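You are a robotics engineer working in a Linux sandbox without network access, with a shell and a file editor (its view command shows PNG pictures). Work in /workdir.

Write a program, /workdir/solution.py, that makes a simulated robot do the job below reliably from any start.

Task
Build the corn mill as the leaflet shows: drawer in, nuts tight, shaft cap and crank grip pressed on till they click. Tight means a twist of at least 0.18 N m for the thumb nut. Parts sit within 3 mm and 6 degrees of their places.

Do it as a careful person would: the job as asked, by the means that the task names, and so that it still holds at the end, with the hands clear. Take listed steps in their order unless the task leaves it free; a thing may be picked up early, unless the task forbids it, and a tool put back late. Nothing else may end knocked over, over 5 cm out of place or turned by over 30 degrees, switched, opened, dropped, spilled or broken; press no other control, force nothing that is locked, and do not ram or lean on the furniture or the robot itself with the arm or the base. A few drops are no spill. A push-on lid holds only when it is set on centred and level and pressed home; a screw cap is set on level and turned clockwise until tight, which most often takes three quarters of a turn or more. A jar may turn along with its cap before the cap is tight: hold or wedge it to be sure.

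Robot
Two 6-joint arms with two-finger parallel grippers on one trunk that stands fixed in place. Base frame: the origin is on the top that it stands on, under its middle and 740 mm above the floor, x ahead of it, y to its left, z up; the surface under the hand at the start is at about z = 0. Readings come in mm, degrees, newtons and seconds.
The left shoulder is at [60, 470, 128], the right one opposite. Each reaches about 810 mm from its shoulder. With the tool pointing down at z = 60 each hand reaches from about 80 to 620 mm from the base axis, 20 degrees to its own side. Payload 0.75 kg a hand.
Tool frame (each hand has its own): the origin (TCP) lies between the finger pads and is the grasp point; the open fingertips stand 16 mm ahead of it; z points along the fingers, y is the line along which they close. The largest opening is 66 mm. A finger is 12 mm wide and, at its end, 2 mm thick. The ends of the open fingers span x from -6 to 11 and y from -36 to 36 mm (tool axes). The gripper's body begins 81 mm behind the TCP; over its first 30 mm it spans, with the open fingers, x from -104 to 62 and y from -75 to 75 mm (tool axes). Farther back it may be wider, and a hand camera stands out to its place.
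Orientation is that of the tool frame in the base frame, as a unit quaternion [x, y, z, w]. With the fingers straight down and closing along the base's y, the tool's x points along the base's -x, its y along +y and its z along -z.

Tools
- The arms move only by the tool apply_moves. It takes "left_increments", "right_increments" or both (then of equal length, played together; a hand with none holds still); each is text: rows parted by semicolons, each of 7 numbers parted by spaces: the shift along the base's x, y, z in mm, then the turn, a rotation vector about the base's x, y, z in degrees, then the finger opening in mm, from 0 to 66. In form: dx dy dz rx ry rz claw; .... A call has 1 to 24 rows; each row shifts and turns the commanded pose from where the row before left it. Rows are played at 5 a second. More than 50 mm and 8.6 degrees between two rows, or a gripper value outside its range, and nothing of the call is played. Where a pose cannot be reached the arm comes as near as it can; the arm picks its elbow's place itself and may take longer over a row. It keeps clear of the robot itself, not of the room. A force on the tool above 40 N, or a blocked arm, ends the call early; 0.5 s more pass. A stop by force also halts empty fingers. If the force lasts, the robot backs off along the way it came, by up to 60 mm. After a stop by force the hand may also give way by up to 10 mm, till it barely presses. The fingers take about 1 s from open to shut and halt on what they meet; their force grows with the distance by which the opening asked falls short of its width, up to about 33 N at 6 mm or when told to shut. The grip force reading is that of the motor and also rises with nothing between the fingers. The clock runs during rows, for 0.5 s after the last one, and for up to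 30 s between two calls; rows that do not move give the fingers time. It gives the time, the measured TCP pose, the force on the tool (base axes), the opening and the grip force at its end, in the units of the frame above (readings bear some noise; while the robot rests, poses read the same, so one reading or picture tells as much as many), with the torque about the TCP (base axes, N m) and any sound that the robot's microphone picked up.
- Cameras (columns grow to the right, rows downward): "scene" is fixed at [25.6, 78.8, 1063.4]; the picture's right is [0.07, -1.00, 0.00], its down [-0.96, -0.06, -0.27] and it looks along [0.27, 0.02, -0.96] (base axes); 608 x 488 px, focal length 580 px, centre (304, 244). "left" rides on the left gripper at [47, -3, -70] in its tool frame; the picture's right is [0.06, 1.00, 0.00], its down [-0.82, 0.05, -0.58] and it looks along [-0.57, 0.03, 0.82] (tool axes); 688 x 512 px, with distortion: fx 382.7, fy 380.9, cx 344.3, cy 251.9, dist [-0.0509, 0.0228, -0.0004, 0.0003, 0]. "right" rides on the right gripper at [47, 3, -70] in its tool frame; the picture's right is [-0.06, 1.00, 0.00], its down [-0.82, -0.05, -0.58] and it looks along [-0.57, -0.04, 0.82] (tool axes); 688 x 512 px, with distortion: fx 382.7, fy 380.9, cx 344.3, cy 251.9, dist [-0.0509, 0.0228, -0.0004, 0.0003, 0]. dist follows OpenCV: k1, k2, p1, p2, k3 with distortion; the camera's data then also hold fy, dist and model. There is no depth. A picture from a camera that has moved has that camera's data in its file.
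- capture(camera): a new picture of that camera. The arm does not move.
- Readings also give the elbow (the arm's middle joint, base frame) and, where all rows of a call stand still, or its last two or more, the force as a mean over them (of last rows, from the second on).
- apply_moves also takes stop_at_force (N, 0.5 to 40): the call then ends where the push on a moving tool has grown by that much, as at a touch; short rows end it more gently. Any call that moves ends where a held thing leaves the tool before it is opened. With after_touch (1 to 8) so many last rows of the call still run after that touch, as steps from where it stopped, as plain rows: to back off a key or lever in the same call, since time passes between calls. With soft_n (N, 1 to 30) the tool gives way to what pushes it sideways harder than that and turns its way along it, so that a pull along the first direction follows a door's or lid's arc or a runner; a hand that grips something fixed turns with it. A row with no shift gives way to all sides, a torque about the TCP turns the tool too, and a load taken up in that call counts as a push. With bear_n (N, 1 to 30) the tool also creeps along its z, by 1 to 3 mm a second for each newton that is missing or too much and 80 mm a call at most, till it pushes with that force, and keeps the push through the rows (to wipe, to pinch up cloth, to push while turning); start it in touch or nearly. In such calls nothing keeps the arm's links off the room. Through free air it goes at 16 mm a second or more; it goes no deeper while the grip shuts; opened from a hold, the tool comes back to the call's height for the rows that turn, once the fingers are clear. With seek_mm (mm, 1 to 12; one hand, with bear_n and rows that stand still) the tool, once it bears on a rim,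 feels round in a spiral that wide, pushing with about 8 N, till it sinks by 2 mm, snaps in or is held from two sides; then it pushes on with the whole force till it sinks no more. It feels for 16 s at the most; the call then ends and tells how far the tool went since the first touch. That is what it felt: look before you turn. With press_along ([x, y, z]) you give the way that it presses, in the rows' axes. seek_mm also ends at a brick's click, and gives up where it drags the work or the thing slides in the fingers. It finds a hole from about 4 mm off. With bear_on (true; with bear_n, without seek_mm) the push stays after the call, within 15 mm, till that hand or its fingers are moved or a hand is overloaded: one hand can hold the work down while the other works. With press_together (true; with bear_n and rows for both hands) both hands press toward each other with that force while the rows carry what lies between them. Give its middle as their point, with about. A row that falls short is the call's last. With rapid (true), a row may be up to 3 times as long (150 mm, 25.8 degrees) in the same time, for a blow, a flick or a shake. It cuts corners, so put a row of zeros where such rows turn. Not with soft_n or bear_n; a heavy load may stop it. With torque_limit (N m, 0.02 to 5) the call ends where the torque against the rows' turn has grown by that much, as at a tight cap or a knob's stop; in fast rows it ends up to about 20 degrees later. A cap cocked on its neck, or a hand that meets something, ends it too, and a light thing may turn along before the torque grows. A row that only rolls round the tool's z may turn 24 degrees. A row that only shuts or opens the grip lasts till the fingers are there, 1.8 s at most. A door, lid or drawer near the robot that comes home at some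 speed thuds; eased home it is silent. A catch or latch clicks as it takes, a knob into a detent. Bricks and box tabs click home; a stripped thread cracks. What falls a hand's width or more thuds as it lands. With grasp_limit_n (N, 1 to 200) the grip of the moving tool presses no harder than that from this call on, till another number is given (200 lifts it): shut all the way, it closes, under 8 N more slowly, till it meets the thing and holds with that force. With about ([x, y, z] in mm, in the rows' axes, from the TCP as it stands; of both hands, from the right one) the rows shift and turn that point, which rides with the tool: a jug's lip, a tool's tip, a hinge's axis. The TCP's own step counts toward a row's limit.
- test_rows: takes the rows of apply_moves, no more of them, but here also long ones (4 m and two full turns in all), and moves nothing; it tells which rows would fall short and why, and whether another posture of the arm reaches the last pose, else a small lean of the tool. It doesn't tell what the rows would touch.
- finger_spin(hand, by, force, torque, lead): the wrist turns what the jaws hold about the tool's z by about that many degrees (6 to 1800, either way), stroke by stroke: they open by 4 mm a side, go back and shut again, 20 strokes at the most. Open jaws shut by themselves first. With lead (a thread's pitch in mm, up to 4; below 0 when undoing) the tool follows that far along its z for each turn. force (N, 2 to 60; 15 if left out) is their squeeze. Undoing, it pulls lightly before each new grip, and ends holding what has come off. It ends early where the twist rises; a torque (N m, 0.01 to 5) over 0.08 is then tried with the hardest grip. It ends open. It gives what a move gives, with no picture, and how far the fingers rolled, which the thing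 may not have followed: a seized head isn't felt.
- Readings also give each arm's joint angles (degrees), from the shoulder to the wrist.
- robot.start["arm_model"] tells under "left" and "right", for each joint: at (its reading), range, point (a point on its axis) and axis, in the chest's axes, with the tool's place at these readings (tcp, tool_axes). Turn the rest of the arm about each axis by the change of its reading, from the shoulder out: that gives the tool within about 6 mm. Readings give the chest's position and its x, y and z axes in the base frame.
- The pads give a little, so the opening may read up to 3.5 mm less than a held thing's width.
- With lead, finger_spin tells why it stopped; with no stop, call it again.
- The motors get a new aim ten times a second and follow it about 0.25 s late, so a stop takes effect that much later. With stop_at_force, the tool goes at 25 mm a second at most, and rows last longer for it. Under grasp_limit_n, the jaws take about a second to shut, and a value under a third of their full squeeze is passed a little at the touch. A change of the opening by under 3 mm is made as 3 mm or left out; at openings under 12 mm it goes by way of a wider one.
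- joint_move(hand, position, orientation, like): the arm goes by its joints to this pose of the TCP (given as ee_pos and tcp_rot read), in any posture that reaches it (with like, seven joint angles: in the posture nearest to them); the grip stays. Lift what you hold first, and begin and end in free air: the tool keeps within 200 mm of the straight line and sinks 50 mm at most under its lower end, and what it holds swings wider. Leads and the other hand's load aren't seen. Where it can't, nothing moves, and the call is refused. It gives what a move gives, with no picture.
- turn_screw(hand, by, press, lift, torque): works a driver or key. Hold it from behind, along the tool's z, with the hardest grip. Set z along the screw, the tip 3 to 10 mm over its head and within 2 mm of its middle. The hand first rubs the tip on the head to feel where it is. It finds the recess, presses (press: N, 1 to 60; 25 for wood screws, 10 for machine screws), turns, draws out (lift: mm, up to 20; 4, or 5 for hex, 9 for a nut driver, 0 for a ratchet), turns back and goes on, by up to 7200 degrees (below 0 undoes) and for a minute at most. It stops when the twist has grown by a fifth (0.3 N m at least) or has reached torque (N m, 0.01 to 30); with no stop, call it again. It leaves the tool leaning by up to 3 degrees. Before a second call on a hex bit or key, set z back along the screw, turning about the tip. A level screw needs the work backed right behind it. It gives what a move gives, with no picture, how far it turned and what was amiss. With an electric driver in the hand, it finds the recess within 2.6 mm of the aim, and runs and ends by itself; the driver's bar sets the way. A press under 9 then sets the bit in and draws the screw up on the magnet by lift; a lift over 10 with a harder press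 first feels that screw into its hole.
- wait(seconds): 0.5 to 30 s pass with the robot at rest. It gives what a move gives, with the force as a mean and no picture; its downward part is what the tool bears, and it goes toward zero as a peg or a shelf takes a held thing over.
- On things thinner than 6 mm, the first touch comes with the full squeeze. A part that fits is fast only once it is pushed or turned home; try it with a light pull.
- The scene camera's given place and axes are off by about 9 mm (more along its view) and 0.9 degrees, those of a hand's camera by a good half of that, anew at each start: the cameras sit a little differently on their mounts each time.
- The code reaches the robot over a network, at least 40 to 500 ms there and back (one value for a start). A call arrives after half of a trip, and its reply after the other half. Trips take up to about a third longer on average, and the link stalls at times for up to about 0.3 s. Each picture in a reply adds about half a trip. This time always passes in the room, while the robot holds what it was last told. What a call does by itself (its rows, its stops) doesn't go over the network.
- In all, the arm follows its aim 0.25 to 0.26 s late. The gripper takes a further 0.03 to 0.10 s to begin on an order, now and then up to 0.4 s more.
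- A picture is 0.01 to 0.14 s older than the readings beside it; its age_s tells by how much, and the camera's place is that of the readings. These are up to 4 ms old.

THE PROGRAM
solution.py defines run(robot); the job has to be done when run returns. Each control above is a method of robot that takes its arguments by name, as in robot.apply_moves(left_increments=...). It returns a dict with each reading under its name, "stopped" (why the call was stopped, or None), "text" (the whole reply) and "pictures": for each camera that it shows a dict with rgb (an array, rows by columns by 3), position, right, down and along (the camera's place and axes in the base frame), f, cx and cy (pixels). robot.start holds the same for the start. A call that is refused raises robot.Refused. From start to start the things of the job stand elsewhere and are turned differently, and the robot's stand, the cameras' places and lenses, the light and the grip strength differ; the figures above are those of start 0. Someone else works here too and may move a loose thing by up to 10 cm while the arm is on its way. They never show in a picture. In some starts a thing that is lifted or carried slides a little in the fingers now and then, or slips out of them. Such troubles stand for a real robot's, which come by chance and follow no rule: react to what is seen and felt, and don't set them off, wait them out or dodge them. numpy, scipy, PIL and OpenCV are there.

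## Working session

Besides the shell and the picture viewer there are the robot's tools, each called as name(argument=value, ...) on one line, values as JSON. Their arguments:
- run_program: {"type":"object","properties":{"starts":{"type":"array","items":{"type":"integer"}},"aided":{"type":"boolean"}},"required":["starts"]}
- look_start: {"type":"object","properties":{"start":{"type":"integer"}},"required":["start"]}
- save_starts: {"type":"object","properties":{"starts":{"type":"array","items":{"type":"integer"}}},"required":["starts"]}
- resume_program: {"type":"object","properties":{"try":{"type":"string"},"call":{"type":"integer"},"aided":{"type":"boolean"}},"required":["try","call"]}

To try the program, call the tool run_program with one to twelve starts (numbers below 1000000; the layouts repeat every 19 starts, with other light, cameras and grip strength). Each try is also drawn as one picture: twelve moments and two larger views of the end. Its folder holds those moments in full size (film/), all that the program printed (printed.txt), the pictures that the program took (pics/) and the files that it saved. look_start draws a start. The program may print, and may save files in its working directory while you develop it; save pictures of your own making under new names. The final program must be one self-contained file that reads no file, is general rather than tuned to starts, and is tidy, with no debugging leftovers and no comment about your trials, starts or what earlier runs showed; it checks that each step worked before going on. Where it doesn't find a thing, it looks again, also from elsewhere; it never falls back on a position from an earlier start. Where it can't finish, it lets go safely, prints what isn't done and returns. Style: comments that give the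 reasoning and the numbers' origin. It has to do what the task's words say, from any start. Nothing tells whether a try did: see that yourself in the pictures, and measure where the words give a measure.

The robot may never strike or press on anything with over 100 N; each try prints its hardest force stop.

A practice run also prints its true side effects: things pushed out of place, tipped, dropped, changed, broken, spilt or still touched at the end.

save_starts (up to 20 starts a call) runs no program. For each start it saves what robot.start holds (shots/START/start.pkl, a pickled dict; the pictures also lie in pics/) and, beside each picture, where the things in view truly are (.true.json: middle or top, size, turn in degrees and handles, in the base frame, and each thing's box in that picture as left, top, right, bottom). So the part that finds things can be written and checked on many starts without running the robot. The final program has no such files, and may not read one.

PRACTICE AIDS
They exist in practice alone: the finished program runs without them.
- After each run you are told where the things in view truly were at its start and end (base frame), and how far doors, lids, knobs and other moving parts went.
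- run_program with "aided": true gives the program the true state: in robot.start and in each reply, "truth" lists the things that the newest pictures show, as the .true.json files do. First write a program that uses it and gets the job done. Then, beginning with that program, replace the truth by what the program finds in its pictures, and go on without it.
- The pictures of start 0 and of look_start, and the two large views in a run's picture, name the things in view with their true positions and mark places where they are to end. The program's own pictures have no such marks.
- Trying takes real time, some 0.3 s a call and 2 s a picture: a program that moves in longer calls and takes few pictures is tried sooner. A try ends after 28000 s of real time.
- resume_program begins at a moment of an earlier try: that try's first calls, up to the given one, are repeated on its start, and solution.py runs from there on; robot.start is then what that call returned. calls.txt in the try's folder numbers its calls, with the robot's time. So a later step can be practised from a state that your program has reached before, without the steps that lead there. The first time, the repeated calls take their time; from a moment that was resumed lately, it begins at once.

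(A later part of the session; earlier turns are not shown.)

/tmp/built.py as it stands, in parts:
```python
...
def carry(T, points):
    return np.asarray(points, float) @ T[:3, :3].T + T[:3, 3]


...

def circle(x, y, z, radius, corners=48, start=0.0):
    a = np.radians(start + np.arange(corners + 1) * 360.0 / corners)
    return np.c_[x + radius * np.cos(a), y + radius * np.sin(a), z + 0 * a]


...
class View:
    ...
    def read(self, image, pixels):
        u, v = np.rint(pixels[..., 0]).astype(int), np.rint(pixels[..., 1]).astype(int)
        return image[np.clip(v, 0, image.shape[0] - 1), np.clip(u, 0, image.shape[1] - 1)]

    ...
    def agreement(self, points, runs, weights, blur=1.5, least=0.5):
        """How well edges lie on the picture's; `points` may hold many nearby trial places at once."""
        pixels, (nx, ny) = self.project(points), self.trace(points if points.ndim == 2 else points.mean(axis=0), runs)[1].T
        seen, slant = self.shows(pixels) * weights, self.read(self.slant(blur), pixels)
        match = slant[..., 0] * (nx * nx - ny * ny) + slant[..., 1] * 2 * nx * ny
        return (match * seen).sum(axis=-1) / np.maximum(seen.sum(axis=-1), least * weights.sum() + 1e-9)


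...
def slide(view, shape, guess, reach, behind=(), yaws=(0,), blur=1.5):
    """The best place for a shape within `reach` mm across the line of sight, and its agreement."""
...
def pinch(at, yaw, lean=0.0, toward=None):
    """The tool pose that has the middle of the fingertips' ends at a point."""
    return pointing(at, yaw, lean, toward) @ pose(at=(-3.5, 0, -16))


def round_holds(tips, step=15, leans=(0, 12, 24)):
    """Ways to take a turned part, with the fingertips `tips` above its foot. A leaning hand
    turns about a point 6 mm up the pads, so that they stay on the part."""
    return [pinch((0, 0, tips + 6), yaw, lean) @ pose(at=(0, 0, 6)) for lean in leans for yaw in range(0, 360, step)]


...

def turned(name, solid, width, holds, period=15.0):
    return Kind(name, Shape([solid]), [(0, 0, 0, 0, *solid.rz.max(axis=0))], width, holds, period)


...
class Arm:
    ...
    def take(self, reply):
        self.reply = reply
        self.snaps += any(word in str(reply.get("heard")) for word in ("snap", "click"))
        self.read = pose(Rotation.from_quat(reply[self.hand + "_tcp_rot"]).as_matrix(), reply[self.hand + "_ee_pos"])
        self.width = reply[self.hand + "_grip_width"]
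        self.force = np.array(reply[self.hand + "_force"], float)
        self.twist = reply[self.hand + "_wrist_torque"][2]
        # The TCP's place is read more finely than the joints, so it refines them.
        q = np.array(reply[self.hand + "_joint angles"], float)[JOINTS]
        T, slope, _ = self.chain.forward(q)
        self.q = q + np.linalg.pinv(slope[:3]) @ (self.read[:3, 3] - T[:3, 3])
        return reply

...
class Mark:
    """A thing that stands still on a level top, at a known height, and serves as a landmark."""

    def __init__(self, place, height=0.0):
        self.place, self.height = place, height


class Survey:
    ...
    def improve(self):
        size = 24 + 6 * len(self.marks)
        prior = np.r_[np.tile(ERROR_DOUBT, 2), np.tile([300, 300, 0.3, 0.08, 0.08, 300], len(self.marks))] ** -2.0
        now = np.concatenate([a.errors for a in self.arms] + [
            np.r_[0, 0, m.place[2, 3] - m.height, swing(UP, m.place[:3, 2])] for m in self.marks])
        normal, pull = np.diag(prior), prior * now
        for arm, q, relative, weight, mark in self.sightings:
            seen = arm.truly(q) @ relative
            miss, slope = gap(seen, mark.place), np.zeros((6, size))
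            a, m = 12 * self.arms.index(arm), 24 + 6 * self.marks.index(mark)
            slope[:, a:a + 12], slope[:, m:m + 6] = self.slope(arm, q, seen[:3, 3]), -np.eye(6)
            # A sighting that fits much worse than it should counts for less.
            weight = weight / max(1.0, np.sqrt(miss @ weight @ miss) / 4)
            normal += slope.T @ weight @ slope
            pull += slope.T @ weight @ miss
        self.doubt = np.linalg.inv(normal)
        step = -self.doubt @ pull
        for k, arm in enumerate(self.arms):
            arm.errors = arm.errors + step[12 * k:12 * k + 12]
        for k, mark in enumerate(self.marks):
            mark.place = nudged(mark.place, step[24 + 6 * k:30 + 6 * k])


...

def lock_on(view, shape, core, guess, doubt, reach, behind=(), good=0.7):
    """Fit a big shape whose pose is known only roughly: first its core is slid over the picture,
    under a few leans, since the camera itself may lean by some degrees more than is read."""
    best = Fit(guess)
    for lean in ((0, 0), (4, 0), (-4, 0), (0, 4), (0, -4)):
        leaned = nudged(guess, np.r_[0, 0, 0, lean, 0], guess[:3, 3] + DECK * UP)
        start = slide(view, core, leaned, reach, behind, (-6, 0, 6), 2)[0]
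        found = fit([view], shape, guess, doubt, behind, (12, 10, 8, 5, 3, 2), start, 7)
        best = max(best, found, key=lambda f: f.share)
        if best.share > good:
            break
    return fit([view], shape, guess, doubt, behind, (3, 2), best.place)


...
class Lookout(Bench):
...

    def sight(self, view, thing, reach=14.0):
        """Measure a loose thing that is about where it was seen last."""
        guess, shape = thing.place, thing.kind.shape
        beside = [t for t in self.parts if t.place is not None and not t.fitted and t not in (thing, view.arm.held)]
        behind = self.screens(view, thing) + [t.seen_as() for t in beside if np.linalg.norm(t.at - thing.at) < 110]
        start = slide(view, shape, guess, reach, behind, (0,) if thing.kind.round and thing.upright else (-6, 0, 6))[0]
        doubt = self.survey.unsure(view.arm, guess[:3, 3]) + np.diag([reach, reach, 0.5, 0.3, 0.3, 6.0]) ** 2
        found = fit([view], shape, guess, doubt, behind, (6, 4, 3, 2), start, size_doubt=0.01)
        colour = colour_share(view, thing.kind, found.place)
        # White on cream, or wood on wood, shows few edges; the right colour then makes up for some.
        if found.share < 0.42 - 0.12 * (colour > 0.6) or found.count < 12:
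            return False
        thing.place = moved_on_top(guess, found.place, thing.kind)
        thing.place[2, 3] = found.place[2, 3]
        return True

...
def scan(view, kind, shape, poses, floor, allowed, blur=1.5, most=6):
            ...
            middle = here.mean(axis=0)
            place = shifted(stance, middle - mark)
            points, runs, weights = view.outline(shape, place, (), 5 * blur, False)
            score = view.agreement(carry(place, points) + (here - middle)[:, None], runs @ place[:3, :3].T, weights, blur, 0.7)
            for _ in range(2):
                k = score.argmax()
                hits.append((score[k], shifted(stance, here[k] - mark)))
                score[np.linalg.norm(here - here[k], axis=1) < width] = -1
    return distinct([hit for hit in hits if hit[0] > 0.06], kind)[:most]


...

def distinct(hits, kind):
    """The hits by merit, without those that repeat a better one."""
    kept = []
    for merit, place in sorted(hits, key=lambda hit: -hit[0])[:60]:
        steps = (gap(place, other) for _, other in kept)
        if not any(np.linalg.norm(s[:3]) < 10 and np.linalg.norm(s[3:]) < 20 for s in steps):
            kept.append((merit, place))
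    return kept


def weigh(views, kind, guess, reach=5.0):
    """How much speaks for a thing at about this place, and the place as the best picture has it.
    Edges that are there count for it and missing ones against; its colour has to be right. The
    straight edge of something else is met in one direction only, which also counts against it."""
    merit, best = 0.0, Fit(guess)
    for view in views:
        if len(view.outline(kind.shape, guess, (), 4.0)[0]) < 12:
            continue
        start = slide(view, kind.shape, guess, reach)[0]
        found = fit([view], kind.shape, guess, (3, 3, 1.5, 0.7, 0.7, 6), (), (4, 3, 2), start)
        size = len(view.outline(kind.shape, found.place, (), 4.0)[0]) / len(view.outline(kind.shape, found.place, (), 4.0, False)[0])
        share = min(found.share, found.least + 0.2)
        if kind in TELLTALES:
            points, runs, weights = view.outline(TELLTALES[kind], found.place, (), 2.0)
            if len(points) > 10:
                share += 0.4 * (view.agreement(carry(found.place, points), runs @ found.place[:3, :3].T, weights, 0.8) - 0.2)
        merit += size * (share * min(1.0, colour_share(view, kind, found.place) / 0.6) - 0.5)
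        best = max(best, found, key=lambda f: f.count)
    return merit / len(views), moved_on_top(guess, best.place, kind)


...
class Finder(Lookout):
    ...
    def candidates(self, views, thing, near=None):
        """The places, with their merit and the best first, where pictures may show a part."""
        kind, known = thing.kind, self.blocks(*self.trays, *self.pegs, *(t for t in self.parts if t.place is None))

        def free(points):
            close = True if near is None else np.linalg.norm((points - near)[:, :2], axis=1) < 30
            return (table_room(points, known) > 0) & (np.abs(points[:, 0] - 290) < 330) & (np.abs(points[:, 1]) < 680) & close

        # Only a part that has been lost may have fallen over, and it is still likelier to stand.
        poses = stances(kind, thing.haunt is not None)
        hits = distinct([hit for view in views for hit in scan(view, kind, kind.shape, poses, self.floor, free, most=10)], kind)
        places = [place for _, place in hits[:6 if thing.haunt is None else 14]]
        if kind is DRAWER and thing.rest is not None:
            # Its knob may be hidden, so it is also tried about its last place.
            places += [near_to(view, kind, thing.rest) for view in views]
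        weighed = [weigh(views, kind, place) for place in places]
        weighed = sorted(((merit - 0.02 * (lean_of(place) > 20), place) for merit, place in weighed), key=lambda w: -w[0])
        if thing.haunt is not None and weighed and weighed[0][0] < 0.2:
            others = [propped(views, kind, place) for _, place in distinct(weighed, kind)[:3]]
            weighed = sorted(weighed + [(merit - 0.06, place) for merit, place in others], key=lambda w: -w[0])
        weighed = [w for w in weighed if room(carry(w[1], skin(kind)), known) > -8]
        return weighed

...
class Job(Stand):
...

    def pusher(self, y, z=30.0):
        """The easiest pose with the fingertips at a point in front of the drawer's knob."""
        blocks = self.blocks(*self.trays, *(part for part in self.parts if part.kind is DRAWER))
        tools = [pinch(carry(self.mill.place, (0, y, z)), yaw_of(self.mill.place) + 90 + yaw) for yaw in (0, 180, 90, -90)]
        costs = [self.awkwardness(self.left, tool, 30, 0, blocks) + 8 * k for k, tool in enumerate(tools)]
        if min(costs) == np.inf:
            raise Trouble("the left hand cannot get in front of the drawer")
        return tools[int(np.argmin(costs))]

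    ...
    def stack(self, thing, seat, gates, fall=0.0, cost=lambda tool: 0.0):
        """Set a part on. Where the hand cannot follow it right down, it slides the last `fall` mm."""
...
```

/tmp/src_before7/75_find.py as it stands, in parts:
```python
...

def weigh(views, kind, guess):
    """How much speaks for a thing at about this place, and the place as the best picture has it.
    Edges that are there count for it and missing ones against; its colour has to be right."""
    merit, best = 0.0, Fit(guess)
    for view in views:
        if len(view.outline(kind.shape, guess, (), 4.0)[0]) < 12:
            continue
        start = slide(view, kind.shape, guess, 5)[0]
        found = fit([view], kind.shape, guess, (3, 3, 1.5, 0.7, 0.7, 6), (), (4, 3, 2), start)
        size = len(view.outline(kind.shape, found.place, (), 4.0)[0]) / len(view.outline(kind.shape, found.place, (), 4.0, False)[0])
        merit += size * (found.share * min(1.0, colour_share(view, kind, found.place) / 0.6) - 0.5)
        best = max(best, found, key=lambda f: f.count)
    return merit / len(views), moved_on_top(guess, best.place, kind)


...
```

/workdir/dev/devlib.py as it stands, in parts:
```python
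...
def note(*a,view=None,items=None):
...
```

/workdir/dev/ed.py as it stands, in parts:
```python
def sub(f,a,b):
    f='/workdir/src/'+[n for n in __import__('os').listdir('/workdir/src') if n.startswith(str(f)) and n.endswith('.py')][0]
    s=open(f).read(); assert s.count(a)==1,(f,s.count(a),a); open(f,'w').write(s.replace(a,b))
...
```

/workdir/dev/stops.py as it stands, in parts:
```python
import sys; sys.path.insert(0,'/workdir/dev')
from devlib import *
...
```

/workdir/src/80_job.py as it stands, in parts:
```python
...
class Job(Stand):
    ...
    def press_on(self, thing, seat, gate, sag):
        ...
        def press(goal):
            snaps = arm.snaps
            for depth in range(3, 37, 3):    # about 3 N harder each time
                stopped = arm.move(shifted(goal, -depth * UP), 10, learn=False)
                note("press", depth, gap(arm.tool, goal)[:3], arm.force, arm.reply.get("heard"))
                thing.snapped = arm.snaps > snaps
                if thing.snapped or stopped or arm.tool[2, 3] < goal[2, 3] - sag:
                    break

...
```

```bash
cd /workdir && cp -r src /tmp/src_before10 && grep -n '.\{121,\}' src/*.py | grep -v 'note(' | grep -v '             view=' | sed 's/^src\///' 
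```

```text
30_view.py:69:        return np.any([cv2.inRange(self.tint, *ranges.T.copy()) for ranges in np.array(colour, float).reshape(-1, 3, 2)], axis=0)
30_view.py:129:        pixels, (nx, ny) = self.project(points), self.trace(points if points.ndim == 2 else points.mean(axis=0), runs)[1].T
40_parts.py:18:    *(Lathe([(3.8, DECK), (3.8, ROD_TOP - 2), (2.6, ROD_TOP), (0, ROD_TOP)], pose(at=(s * ROD, 0, 0))) for s in (-1, 1))])
40_parts.py:59:                                (0, 0, 0, 0, 3.8, PIN_TOP), (ROD, 0, 0, 0, 3.8, ROD_TOP), (-ROD, 0, 0, 0, 3.8, ROD_TOP)])
40_parts.py:62:    *(box(*wall, 0.5, 48.5, weight=0) for wall in ((-50, 50, -47, -44), (-50, 50, 66.5, 69.5), (-50, -47, -47, 69), (47, 50, -47, 69))),
40_parts.py:65:    Lathe([(4.3, 0), (4.3, 9, -1), (10.9, 10.5), (10.9, 19.7, 0.3), (8.2, 22.7), (0, 22.7)], pose(turn([90, 0, 0]), (0, -47, 26.4)))]),
40_parts.py:70:SHAFT = Kind("burr shaft", Shape([Lathe([(0, 0), (15.1, 0), (8.6, 26.3, 0.5), (4.9, 26.3, -1), (4.9, 100.3), (4.3, 100.3, -1),
40_parts.py:75:HOPPER = Kind("hopper", Shape([Lathe([(24.5, 0, 0.5), (27.9, 0), (27.9, 32, -1), (43.6, 59), (43.6, 64, 0.3), (40.5, 64, 0.5),
40_parts.py:78:              [pinch(heading(side) * 34.2 + 44.3 * UP, side + way, 22.7, side + 180) for side in range(0, 360, 15) for way in (-90, 90)], 15.0)
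40_parts.py:83:NUT = turned("thumb nut", Lathe([(5, 0, 0.7), (7.7, 0, 0.7), (7.7, 4.4, -1), (12.4, 4.4, 0.5), (12.4, 16, 0.5), (5, 16, 0.7), (5, 0, -1)]),
50_arm.py:172:            self.steer(self.q + (before - self.q) * min(1.0, 15 / (np.abs(before - self.q).max() + 0.1)), 12, learn=False)
50_arm.py:180:            if np.hypot(*miss[:2]) < within and abs(miss[2]) < 1 + within and np.abs(gap(goal, self.tool)[3:]).max() < 0.4 + within / 2:
55_room.py:70:        return [(u, v, z) for u in np.linspace(x0, x1, 1 + int((x1 - x0) / 9)) for v in np.linspace(-y, y, 1 + int(y / 4.5))]
55_room.py:73:        points += sheet(-105, -105, 30, z) + sheet(63, 63, 16, z + 22) + [(x, y, z) for x in (-80, -55) for y in (-30, 30)]
70_bench.py:35:        rows = [MAST] + [[(*arm.shoulder[:2], 0, 0, 0, 105, 40), (*arm.shoulder[:2], 0, 0, 0, 70, 170)] for arm in self.arms]
70_bench.py:40:            rows.append([(*(tray[:3, 3] + (212 + 0.25 * z) * back)[:2], bearing(back), 50, 230, 0, z + 60) for z in range(0, 300, 60)])
70_bench.py:42:        return np.vstack(rows + [t.blocks() for t in [self.mill] + self.trays + self.pegs + self.parts if t not in without])
70_bench.py:103:        stops = [T for T in (shifted(arm.tool, z * UP) for z in range(0, 170, 6)) if arm.joints_for(T, 597.0) is not None]
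72_look.py:60:        things = [t for t in [self.mill] + self.parts if (t.fitted or t is self.mill) and t.place is not None and t not in without]
72_look.py:150:        for tip, swung in [(0, 0), (4, 0), (-4, 0)] + [(0, way * angle) for angle in (6, 13, 21, 30) for way in (-1, 1)]:
72_look.py:155:            other = fit([view], shape, guess, doubt, behind, (8, 5, 3, 2, 2), slide(view, shape, start, 12, behind)[0], size_doubt=0.01)
72_look.py:172:        tries = [fit([view], shape, guess, doubt, behind, (5, 3, 2), shifted(guess, z * UP), size_doubt=0.01) for z in (0, 4, 8, 13, 19, 26)]
72_look.py:182:            scores.append(view.agreement(carry(place, points), runs @ place[:3, :3].T, weights, 0.8) * (len(points) > 20))
75_find.py:16:LOOKS = {MILL: (BLACK, BLACK, (0, 0, DECK), 100), HOPPER: (RED, RED, (0, 0, 45), 70), DRAWER: (WOOD, BRASS, (0, -62, 25), 18),
75_find.py:18:         SHAFT: (SHINY, STEEL, (0, 0, 12), 20), PILLAR: (BRASS, BRASS, (0, 0, 40), 14), NUT: (BRASS, BRASS, (0, 0, 9), 22),
75_find.py:32:TELLTALES = {kind: Shape([kind.shape.at(np.eye(4), 0.0)] + [Line(circle(0, 0, z, r), side) for z, r in circles for side in (UP, -UP)])
75_find.py:33:             for kind, circles in ((SPRING, [(z, 7.9) for z in range(3, 12, 2)]), (NUT, [(-0.1, 7.4)]), (CAP, [(-0.1, 3.7)]), (GRIP, [(-0.1, 4.6)]))}
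75_find.py:64:            v, u = np.nonzero((edgy & (cv2.blur(mask.astype(np.float32), (int(1.2 * width),) * 2) > 0.35))[::step, ::step])
75_find.py:76:            score = view.agreement(carry(place, points) + (here - middle)[:, None], runs @ place[:3, :3].T, weights, blur, 0.7)
75_find.py:111:        size = len(view.outline(kind.shape, found.place, (), 4.0)[0]) / len(view.outline(kind.shape, found.place, (), 4.0, False)[0])
75_find.py:116:                share += 0.4 * (view.agreement(carry(found.place, points), runs @ found.place[:3, :3].T, weights, 0.8) - 0.2)
75_find.py:162:    strips = [view.project(carry(place, grid(range(-30, 31), side * np.arange(42, 60)) + DECK * UP)) for side in (-1, 1)]
75_find.py:235:            return (table_room(points, known) > 0) & (np.abs(points[:, 0] - 290) < 330) & (np.abs(points[:, 1]) < 680) & close
75_find.py:239:        hits = distinct([hit for view in views for hit in scan(view, kind, kind.shape, poses, self.floor, free, most=10)], kind)
75_find.py:245:        weighed = sorted(((merit - 0.02 * (lean_of(place) > 20), place) for merit, place in weighed), key=lambda w: -w[0])
75_find.py:290:            kind, others = part.kind, [t.seen_as() for t in [self.mill] + self.parts if t.place is not None and t is not part]
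75_find.py:291:            plain = [view for view in views if np.linalg.norm(part.at - view.eye) < 400 and len(view.outline(kind.shape, part.place, others)[0])
75_find.py:322:            views = [self.look_at(arm, rough[:3, 3] + (x, 0, 0), turn * side) for x, turn in ((40, 0), (20, 50), (-120, 0))]
78_hands.py:16:RIGHTING = {SPRING: ((0, 0, 7), 15.6, 28), SHAFT: ((0, 0, 58), 9.8, 8), RING: ((0, 0, 20), 47.6, 32), HOPPER: ((0, 0, 14), 55.8, 27),
78_hands.py:17:            PILLAR: ((0, 0, 50), 15.8, 3), NUT: ((0, 0, 10), 24.7, 22), COLLAR: ((0, 0, 11), 33.4, 35), GRIP: ((0, 0, 26), 30.0, 15),
78_hands.py:42:        return thing.upright and any(self.awkwardness(arm, T, hover(thing, T), opening(thing.kind), blocks) < np.inf for T in tools)
78_hands.py:94:        self.travel(arm, above, 66 if kind.width < 5 and self.clear(arm, above, 66, self.blocks()) > 5 else opening(kind))
78_hands.py:142:        cost = (reach - 470) / 2 + 2 * np.maximum(0, reach - 530) + np.maximum(0, 65 - space) + np.maximum(0, 190 - apart)
78_hands.py:158:        _, place = min(options, key=lambda o: o[0] + self.awkwardness(arm, o[1] @ inverse(arm.hold), 20, arm.width + 12, blocks))
78_hands.py:202:            tool = self.reaching(middle, turn(-lean * axis) @ pinch((0, 0, 0), bearing(axis) + side + 90 * (not kind.round))[:3, :3])
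78_hands.py:211:        return shifted(tool, UP * max(0.0, self.floor(point[None])[0] + 2 - carry(tool, [(-2, 0, 16), (9, 0, 16)])[:, 2].min()))
78_hands.py:228:                cost = self.low_awkwardness(arm, there @ hold, hover(Thing(kind, there), there @ hold) + 10, claw, blocks) + costs[k] / 5
78_hands.py:230:                    cost += min([200] + [self.low_awkwardness(arm, there @ other, 30, claw, blocks) for other in next_holds])
78_hands.py:247:                        known[key] = self.lay_down(arm, thing, inverse(place) @ tool, turn(angle * axis) @ place[:3, :3], claw)
78_hands.py:262:                ways.append((self.low_awkwardness(arm, tool, hover(thing, tool), min(66.0, width + 17), loose) + width, tool, width))
78_hands.py:263:        leaning = [] if thing.upright else [way[0] for way in self.righting_holds(kind, place) if way[2] > 30 or not kind.round]
78_hands.py:272:        trays, others = np.vstack([tray.blocks() for tray in self.trays]), [t for t in self.parts if t is not thing and not t.fitted]
78_hands.py:278:                costs = (np.linalg.norm(points - other.at, axis=1) / 4 + np.maximum(0, 330 - np.linalg.norm(points - self.mill.at, axis=1))
78_hands.py:281:                costs += 999 * ((np.abs(table_room(points, trays)) < wide + 12) | (points[:, 1] < self.trays[0].at[1] - 110))
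78_hands.py:283:                hold, place = self.choose(arm, other, [upright(*points[k], yaw_of(other.place)) for k in np.argsort(costs)[:12]], 30)
78_hands.py:295:            plans = [(*plan, arm) for arm in arms for place in places for plan in self.righting_plans(arm, thing, place)]
79_stand.py:24:        outline = np.vstack([skin(MILL)[::2]] + [carry(part.seat, skin(DRAWER))[::2] for part in fitted if part.kind is DRAWER])
79_stand.py:26:        foot = np.vstack([np.linspace(a, b, 1 + int(np.linalg.norm(b - a) / 14), False) for a, b in zip(outline, np.roll(outline, 1, 0))])
79_stand.py:38:            lane = np.min([table_room(stands + now[:3, :3] @ p, beside) for p in grid(range(-52, 53, 26), range(-225, -64, 20))], axis=0)
79_stand.py:40:            cost += 4 * np.maximum(0, 30 - lane) + 2 * np.maximum(0, hand - 500) + beyond(10 - lane) + beyond(np.abs(hand - 387) - 168)
79_stand.py:120:            turned = [nudged(mill.place, np.r_[np.zeros(5), yaw], carry(mill.place, (post, 0, 0))) for yaw in range(-85, 86, 5)]
80_job.py:9:PROBES = [np.zeros(3)] * 2 + [r * heading(a + 20 * r) for r, step in ((1.2, 90), (2.4, 60)) for a in range(0, 360, step)]
80_job.py:40:        tools = [pinch(carry(self.mill.place, (0, y, z)), yaw_of(self.mill.place) + 90 + yaw) for yaw in (0, 180, 90, -90)]
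80_job.py:272:        yaw = min((inward + aside for aside in (0, 20, -20)), key=lambda a: self.awkwardness(arm, over(a), 20, claw, self.blocks(nut)))
80_job.py:299:        self.bring(crank, rest, [SHAFT_TOP], lambda tool: 0 if arm.joints_for(tool, 601.0) is None else max(0, abs(arm.joints_for(tool, 601.0)[5]) - 80))
80_job.py:334:            found = fit([view], CRANK.shape, guess, doubt_at(guess, guess, (0.5, 0.5, 1.0), (1.0, 2.5, 3.0)), behind, (5, 3, 2))
80_job.py:410:        drawer, spring, shaft, ring, hopper, pillar, other_pillar, bridge, nut, other_nut, collar, crank, grip, cap = self.parts
```

```bash
cd /workdir && cat > /tmp/e3.py <<'E'
import sys; sys.path.insert(0,'/workdir/dev')
from ed import *
import re
# unused parameters
s=open('/workdir/src/75_find.py').read()
sub(75,"def distinct(hits, kind):","def distinct(hits):")
sub(75,"if hit[0] > 0.06], kind)[:most]","if hit[0] > 0.06])[:most]")
sub(75,"free, most=10)], kind)","free, most=10)])")
sub(75,"distinct(weighed, kind)[:3]","distinct(weighed)[:3]")
sub(75,"def weigh(views, kind, guess, reach=5.0):","def weigh(views, kind, guess):")
sub(75,"start = slide(view, kind.shape, guess, reach)[0]","start = slide(view, kind.shape, guess, 5.0)[0]")
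sub(50,"        self.reply = reply\n","")
sub(80,', arm.force, arm.reply.get("heard"))',', arm.force, arm.snaps)')
sub(20,"def circle(x, y, z, radius, corners=48, start=0.0):\n    a = np.radians(start + np.arange(corners + 1) * 360.0 / corners)","def circle(x, y, z, radius, corners=48):\n    a = np.radians(np.arange(corners + 1) * 360.0 / corners)")
sub(40,"def round_holds(tips, step=15, leans=(0, 12, 24)):","def round_holds(tips):")
sub(40,"for lean in leans for yaw in range(0, 360, step)]","for lean in (0, 12, 24) for yaw in range(0, 360, 15)]")
sub(40,"def turned(name, solid, width, holds, period=15.0):","def turned(name, solid, width, holds):")
sub(40,"*solid.rz.max(axis=0))], width, holds, period)","*solid.rz.max(axis=0))], width, holds, 15.0)")
sub(60,"behind=(), good=0.7):","behind=()):")
sub(60,"if best.share > good:","if best.share > 0.7:")
sub(60,'''    """A thing that stands still on a level top, at a known height, and serves as a landmark."""

    def __init__(self, place, height=0.0):
        self.place, self.height = place, height''','''    """A thing that stands still on the table and serves as a landmark."""

    def __init__(self, place):
        self.place = place''')
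sub(60,"m.place[2, 3] - m.height,","m.place[2, 3],")
sub(72,"def sight(self, view, thing, reach=14.0):","def sight(self, view, thing):")
sub(72,"        guess, shape = thing.place, thing.kind.shape\n        beside","        guess, shape, reach = thing.place, thing.kind.shape, 14.0\n        beside")
sub(80,'''    def pusher(self, y, z=30.0):
        """The easiest pose with the fingertips at a point in front of the drawer's knob."""''','''    def pusher(self, y):
        """The easiest pose with the fingertips in front of the drawer's knob and just above its foot."""''')
sub(80,"pinch(carry(self.mill.place, (0, y, z)), yaw_of","pinch(carry(self.mill.place, (0, y, 30)), yaw_of")
sub(30,"many nearby trial places at once","many nearby places at once")
E
python3 /tmp/e3.py; grep -n "\.reply\b" -r src dev/*.py | head; python3 dev/build.py /tmp/built.py; python3 dev/unused.py /tmp/built.py | cut -c1-100
cat > dev/wrap.py <<'E'
"""breaks over-long lines inside brackets; the syntax tree stays the same"""
import glob,io,tokenize,ast
W=120
for f in sorted(glob.glob('/workdir/src/[1-9]*.py')):
    for _ in range(80):
        src=open(f).read(); lines=src.split('\n'); stack=[]; cand={}; prev=None
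        for t in tokenize.generate_tokens(io.StringIO(src).readline):
            if t.type in (tokenize.NL,tokenize.NEWLINE,tokenize.COMMENT): prev=None; continue
            if prev is not None and stack and prev.end[0]==t.start[0]:
                pr=0 if t.string=='for' else 1 if t.string=='if' else 2 if prev.string==',' else 3 if t.string in('and','or','+','|','&') and t.start[1]>prev.end[1] else None
                if pr is not None and t.string not in ')]}': cand.setdefault(t.start[0],[]).append((len(stack),pr,t.start[1],stack[-1]+1))
            if t.type==tokenize.OP and t.string in '([{': stack.append(t.start[1])
            if t.type==tokenize.OP and t.string in ')]}': stack.pop()
            prev=t
        done=True
        for n,l in enumerate(lines,1):
            if len(l)<=W or l.lstrip().startswith(('note(','view=')): continue
            ok=[c for c in cand.get(n,[]) if c[2]<=W and c[3]+len(l)-c[2]<=W and c[3]<c[2]-8 and c[3]<=64]
            if not ok: continue
            d,pr,col,ind=min(ok,key=lambda c:(c[0],c[1],c[2] if c[1]<2 else abs(c[2]-90)))
            lines[n-1:n]=[l[:col].rstrip(),' '*ind+l[col:]]; new='\n'.join(lines)
            assert ast.dump(ast.parse(new))==ast.dump(ast.parse(src)); open(f,'w').write(new); done=False; break
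        if done: break
E
cp -r src /tmp/src_prewrap; python3 dev/wrap.py; diff -r /tmp/src_prewrap src | grep '^>' | cut -c3-; echo LEFT; grep -n '.\{121,\}' src/*.py | grep -v 'note(' | grep -v '             view=' | sed 's/^src\///'
```

```text
dev/devlib.py:45:    note('== STATE',name,n,'t',job.left.reply['time_s'])
2549 lines
unused arg blocks rays 229
longest 153 >130: 27 >120: 68
['    """The places where a picture best shows a shape: its edges are tried, in each of the poses,',
triple blank 1
        return np.any([cv2.inRange(self.tint, *ranges.T.copy())
                       for ranges in np.array(colour, float).reshape(-1, 3, 2)], axis=0)
        pixels, (nx, ny) = self.project(points), self.trace(points if points.ndim == 2 else points.mean(axis=0),
                                                            runs)[1].T
    *(Lathe([(3.8, DECK), (3.8, ROD_TOP - 2), (2.6, ROD_TOP), (0, ROD_TOP)], pose(at=(s * ROD, 0, 0)))
      for s in (-1, 1))])
    return [pinch((0, 0, tips + 6), yaw, lean) @ pose(at=(0, 0, 6))
            for lean in (0, 12, 24) for yaw in range(0, 360, 15)]
                                (0, 0, 0, 0, 3.8, PIN_TOP), (ROD, 0, 0, 0, 3.8, ROD_TOP),
                                (-ROD, 0, 0, 0, 3.8, ROD_TOP)])
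    *(box(*wall, 0.5, 48.5, weight=0)
      for wall in ((-50, 50, -47, -44), (-50, 50, 66.5, 69.5), (-50, -47, -47, 69), (47, 50, -47, 69))),
    Lathe([(4.3, 0), (4.3, 9, -1), (10.9, 10.5), (10.9, 19.7, 0.3), (8.2, 22.7), (0, 22.7)],
          pose(turn([90, 0, 0]), (0, -47, 26.4)))]),
SHAFT = Kind("burr shaft",
             Shape([Lathe([(0, 0), (15.1, 0), (8.6, 26.3, 0.5), (4.9, 26.3, -1), (4.9, 100.3), (4.3, 100.3, -1),
HOPPER = Kind("hopper",
              Shape([Lathe([(24.5, 0, 0.5), (27.9, 0), (27.9, 32, -1), (43.6, 59), (43.6, 64, 0.3), (40.5, 64, 0.5),
              [pinch(heading(side) * 34.2 + 44.3 * UP, side + way, 22.7, side + 180)
               for side in range(0, 360, 15) for way in (-90, 90)], 15.0)
NUT = turned("thumb nut", Lathe([(5, 0, 0.7), (7.7, 0, 0.7), (7.7, 4.4, -1), (12.4, 4.4, 0.5),
                                 (12.4, 16, 0.5), (5, 16, 0.7), (5, 0, -1)]),
            self.steer(self.q + (before - self.q) * min(1.0, 15 / (np.abs(before - self.q).max() + 0.1)),
                       12, learn=False)
        return [(u, v, z)
                for u in np.linspace(x0, x1, 1 + int((x1 - x0) / 9)) for v in np.linspace(-y, y, 1 + int(y / 4.5))]
        points += sheet(-105, -105, 30, z) + sheet(63, 63, 16,
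                                                   z + 22) + [(x, y, z) for x in (-80, -55) for y in (-30, 30)]
        rows = [MAST] + [[(*arm.shoulder[:2], 0, 0, 0, 105, 40), (*arm.shoulder[:2], 0, 0, 0, 70, 170)]
                         for arm in self.arms]
            rows.append([(*(tray[:3, 3] + (212 + 0.25 * z) * back)[:2], bearing(back), 50, 230, 0, z + 60)
                         for z in range(0, 300, 60)])
        return np.vstack(rows + [t.blocks()
                                 for t in [self.mill] + self.trays + self.pegs + self.parts if t not in without])
        stops = [T for T in (shifted(arm.tool, z * UP) for z in range(0, 170, 6))
                 if arm.joints_for(T, 597.0) is not None]
        things = [t for t in [self.mill] + self.parts
                  if (t.fitted or t is self.mill) and t.place is not None and t not in without]
        for tip, swung in [(0, 0), (4, 0), (-4, 0)] + [(0, way * angle)
                                                       for angle in (6, 13, 21, 30) for way in (-1, 1)]:
            other = fit([view], shape, guess, doubt, behind, (8, 5, 3, 2, 2),
                        slide(view, shape, start, 12, behind)[0], size_doubt=0.01)
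        tries = [fit([view], shape, guess, doubt, behind, (5, 3, 2), shifted(guess, z * UP), size_doubt=0.01)
                 for z in (0, 4, 8, 13, 19, 26)]
            scores.append(view.agreement(carry(place, points), runs @ place[:3, :3].T,
                                         weights, 0.8) * (len(points) > 20))
LOOKS = {MILL: (BLACK, BLACK, (0, 0, DECK), 100), HOPPER: (RED, RED, (0, 0, 45), 70),
         DRAWER: (WOOD, BRASS, (0, -62, 25), 18),
         SHAFT: (SHINY, STEEL, (0, 0, 12), 20), PILLAR: (BRASS, BRASS, (0, 0, 40), 14),
         NUT: (BRASS, BRASS, (0, 0, 9), 22),
TELLTALES = {kind: Shape([kind.shape.at(np.eye(4), 0.0)]
                         + [Line(circle(0, 0, z, r), side) for z, r in circles for side in (UP, -UP)])
             for kind, circles in ((SPRING, [(z, 7.9) for z in range(3, 12, 2)]),
                                   (NUT, [(-0.1, 7.4)]), (CAP, [(-0.1, 3.7)]), (GRIP, [(-0.1, 4.6)]))}
            v, u = np.nonzero((edgy & (cv2.blur(mask.astype(np.float32),
                                                (int(1.2 * width),) * 2) > 0.35))[::step, ::step])
            score = view.agreement(carry(place, points) + (here - middle)[:, None],
                                   runs @ place[:3, :3].T, weights, blur, 0.7)
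        size = len(view.outline(kind.shape, found.place, (),
                                4.0)[0]) / len(view.outline(kind.shape, found.place, (), 4.0, False)[0])
                share += 0.4 * (view.agreement(carry(found.place, points),
                                               runs @ found.place[:3, :3].T, weights, 0.8) - 0.2)
    strips = [view.project(carry(place, grid(range(-30, 31), side * np.arange(42, 60)) + DECK * UP))
              for side in (-1, 1)]
        hits = distinct([hit for view in views
                         for hit in scan(view, kind, kind.shape, poses, self.floor, free, most=10)])
        weighed = sorted(((merit - 0.02 * (lean_of(place) > 20), place) for merit, place in weighed),
                         key=lambda w: -w[0])
            kind, others = part.kind, [t.seen_as()
                                       for t in [self.mill] + self.parts if t.place is not None and t is not part]
            plain = [view for view in views if np.linalg.norm(part.at - view.eye) < 400
                     and len(view.outline(kind.shape, part.place, others)[0])
            views = [self.look_at(arm, rough[:3, 3] + (x, 0, 0), turn * side)
                     for x, turn in ((40, 0), (20, 50), (-120, 0))]
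RIGHTING = {SPRING: ((0, 0, 7), 15.6, 28), SHAFT: ((0, 0, 58), 9.8, 8), RING: ((0, 0, 20), 47.6, 32),
            HOPPER: ((0, 0, 14), 55.8, 27),
            PILLAR: ((0, 0, 50), 15.8, 3), NUT: ((0, 0, 10), 24.7, 22), COLLAR: ((0, 0, 11), 33.4, 35),
            GRIP: ((0, 0, 26), 30.0, 15),
        return thing.upright and any(self.awkwardness(arm, T, hover(thing, T), opening(thing.kind), blocks) < np.inf
                                     for T in tools)
        self.travel(arm, above, 66
                    if kind.width < 5 and self.clear(arm, above, 66, self.blocks()) > 5 else opening(kind))
        _, place = min(options,
                       key=lambda o: o[0] + self.awkwardness(arm, o[1] @ inverse(arm.hold), 20, arm.width + 12, blocks))
        return shifted(tool, UP * max(0.0, self.floor(point[None])[0]
                                      + 2 - carry(tool, [(-2, 0, 16), (9, 0, 16)])[:, 2].min()))
                cost = self.low_awkwardness(arm, there @ hold, hover(Thing(kind, there), there @ hold) + 10,
                                            claw, blocks) + costs[k] / 5
                    cost += min([200] + [self.low_awkwardness(arm, there @ other, 30, claw, blocks)
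                                         for other in next_holds])
                        known[key] = self.lay_down(arm, thing, inverse(place) @ tool,
                                                   turn(angle * axis) @ place[:3, :3], claw)
                ways.append((self.low_awkwardness(arm, tool, hover(thing, tool), min(66.0, width + 17), loose) + width,
                             tool, width))
        leaning = [] if thing.upright else [way[0] for way in self.righting_holds(kind, place)
                                            if way[2] > 30 or not kind.round]
        trays, others = np.vstack([tray.blocks()
                                   for tray in self.trays]), [t for t in self.parts if t is not thing and not t.fitted]
                costs = (np.linalg.norm(points - other.at, axis=1) / 4
                         + np.maximum(0, 330 - np.linalg.norm(points - self.mill.at, axis=1))
                costs += 999 * ((np.abs(table_room(points, trays)) < wide + 12)
                                | (points[:, 1] < self.trays[0].at[1] - 110))
                hold, place = self.choose(arm, other, [upright(*points[k], yaw_of(other.place))
                                                       for k in np.argsort(costs)[:12]], 30)
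            plans = [(*plan, arm)
                     for arm in arms for place in places for plan in self.righting_plans(arm, thing, place)]
        outline = np.vstack([skin(MILL)[::2]]
                            + [carry(part.seat, skin(DRAWER))[::2] for part in fitted if part.kind is DRAWER])
        foot = np.vstack([np.linspace(a, b, 1 + int(np.linalg.norm(b - a) / 14), False)
                          for a, b in zip(outline, np.roll(outline, 1, 0))])
            lane = np.min([table_room(stands + now[:3, :3] @ p, beside)
                           for p in grid(range(-52, 53, 26), range(-225, -64, 20))], axis=0)
            turned = [nudged(mill.place, np.r_[np.zeros(5), yaw], carry(mill.place, (post, 0, 0)))
                      for yaw in range(-85, 86, 5)]
PROBES = [np.zeros(3)] * 2 + [r * heading(a + 20 * r)
                              for r, step in ((1.2, 90), (2.4, 60)) for a in range(0, 360, step)]
        tools = [pinch(carry(self.mill.place, (0, y, 30)), yaw_of(self.mill.place) + 90 + yaw)
                 for yaw in (0, 180, 90, -90)]
        yaw = min((inward + aside for aside in (0, 20, -20)),
                  key=lambda a: self.awkwardness(arm, over(a), 20, claw, self.blocks(nut)))
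        self.bring(crank, rest, [SHAFT_TOP], lambda tool: 0
                   if arm.joints_for(tool, 601.0) is None else max(0, abs(arm.joints_for(tool, 601.0)[5]) - 80))
            found = fit([view], CRANK.shape, guess, doubt_at(guess, guess, (0.5, 0.5, 1.0), (1.0, 2.5, 3.0)),
                        behind, (5, 3, 2))
LEFT
50_arm.py:180:            if np.hypot(*miss[:2]) < within and abs(miss[2]) < 1 + within and np.abs(gap(goal, self.tool)[3:]).max() < 0.4 + within / 2:
75_find.py:244:            return (table_room(points, known) > 0) & (np.abs(points[:, 0] - 290) < 330) & (np.abs(points[:, 1]) < 680) & close
78_hands.py:146:        cost = (reach - 470) / 2 + 2 * np.maximum(0, reach - 530) + np.maximum(0, 65 - space) + np.maximum(0, 190 - apart)
78_hands.py:207:            tool = self.reaching(middle, turn(-lean * axis) @ pinch((0, 0, 0), bearing(axis) + side + 90 * (not kind.round))[:3, :3])
79_stand.py:43:            cost += 4 * np.maximum(0, 30 - lane) + 2 * np.maximum(0, hand - 500) + beyond(10 - lane) + beyond(np.abs(hand - 387) - 168)
80_job.py:415:        drawer, spring, shaft, ring, hopper, pillar, other_pillar, bridge, nut, other_nut, collar, crank, grip, cap = self.parts
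```

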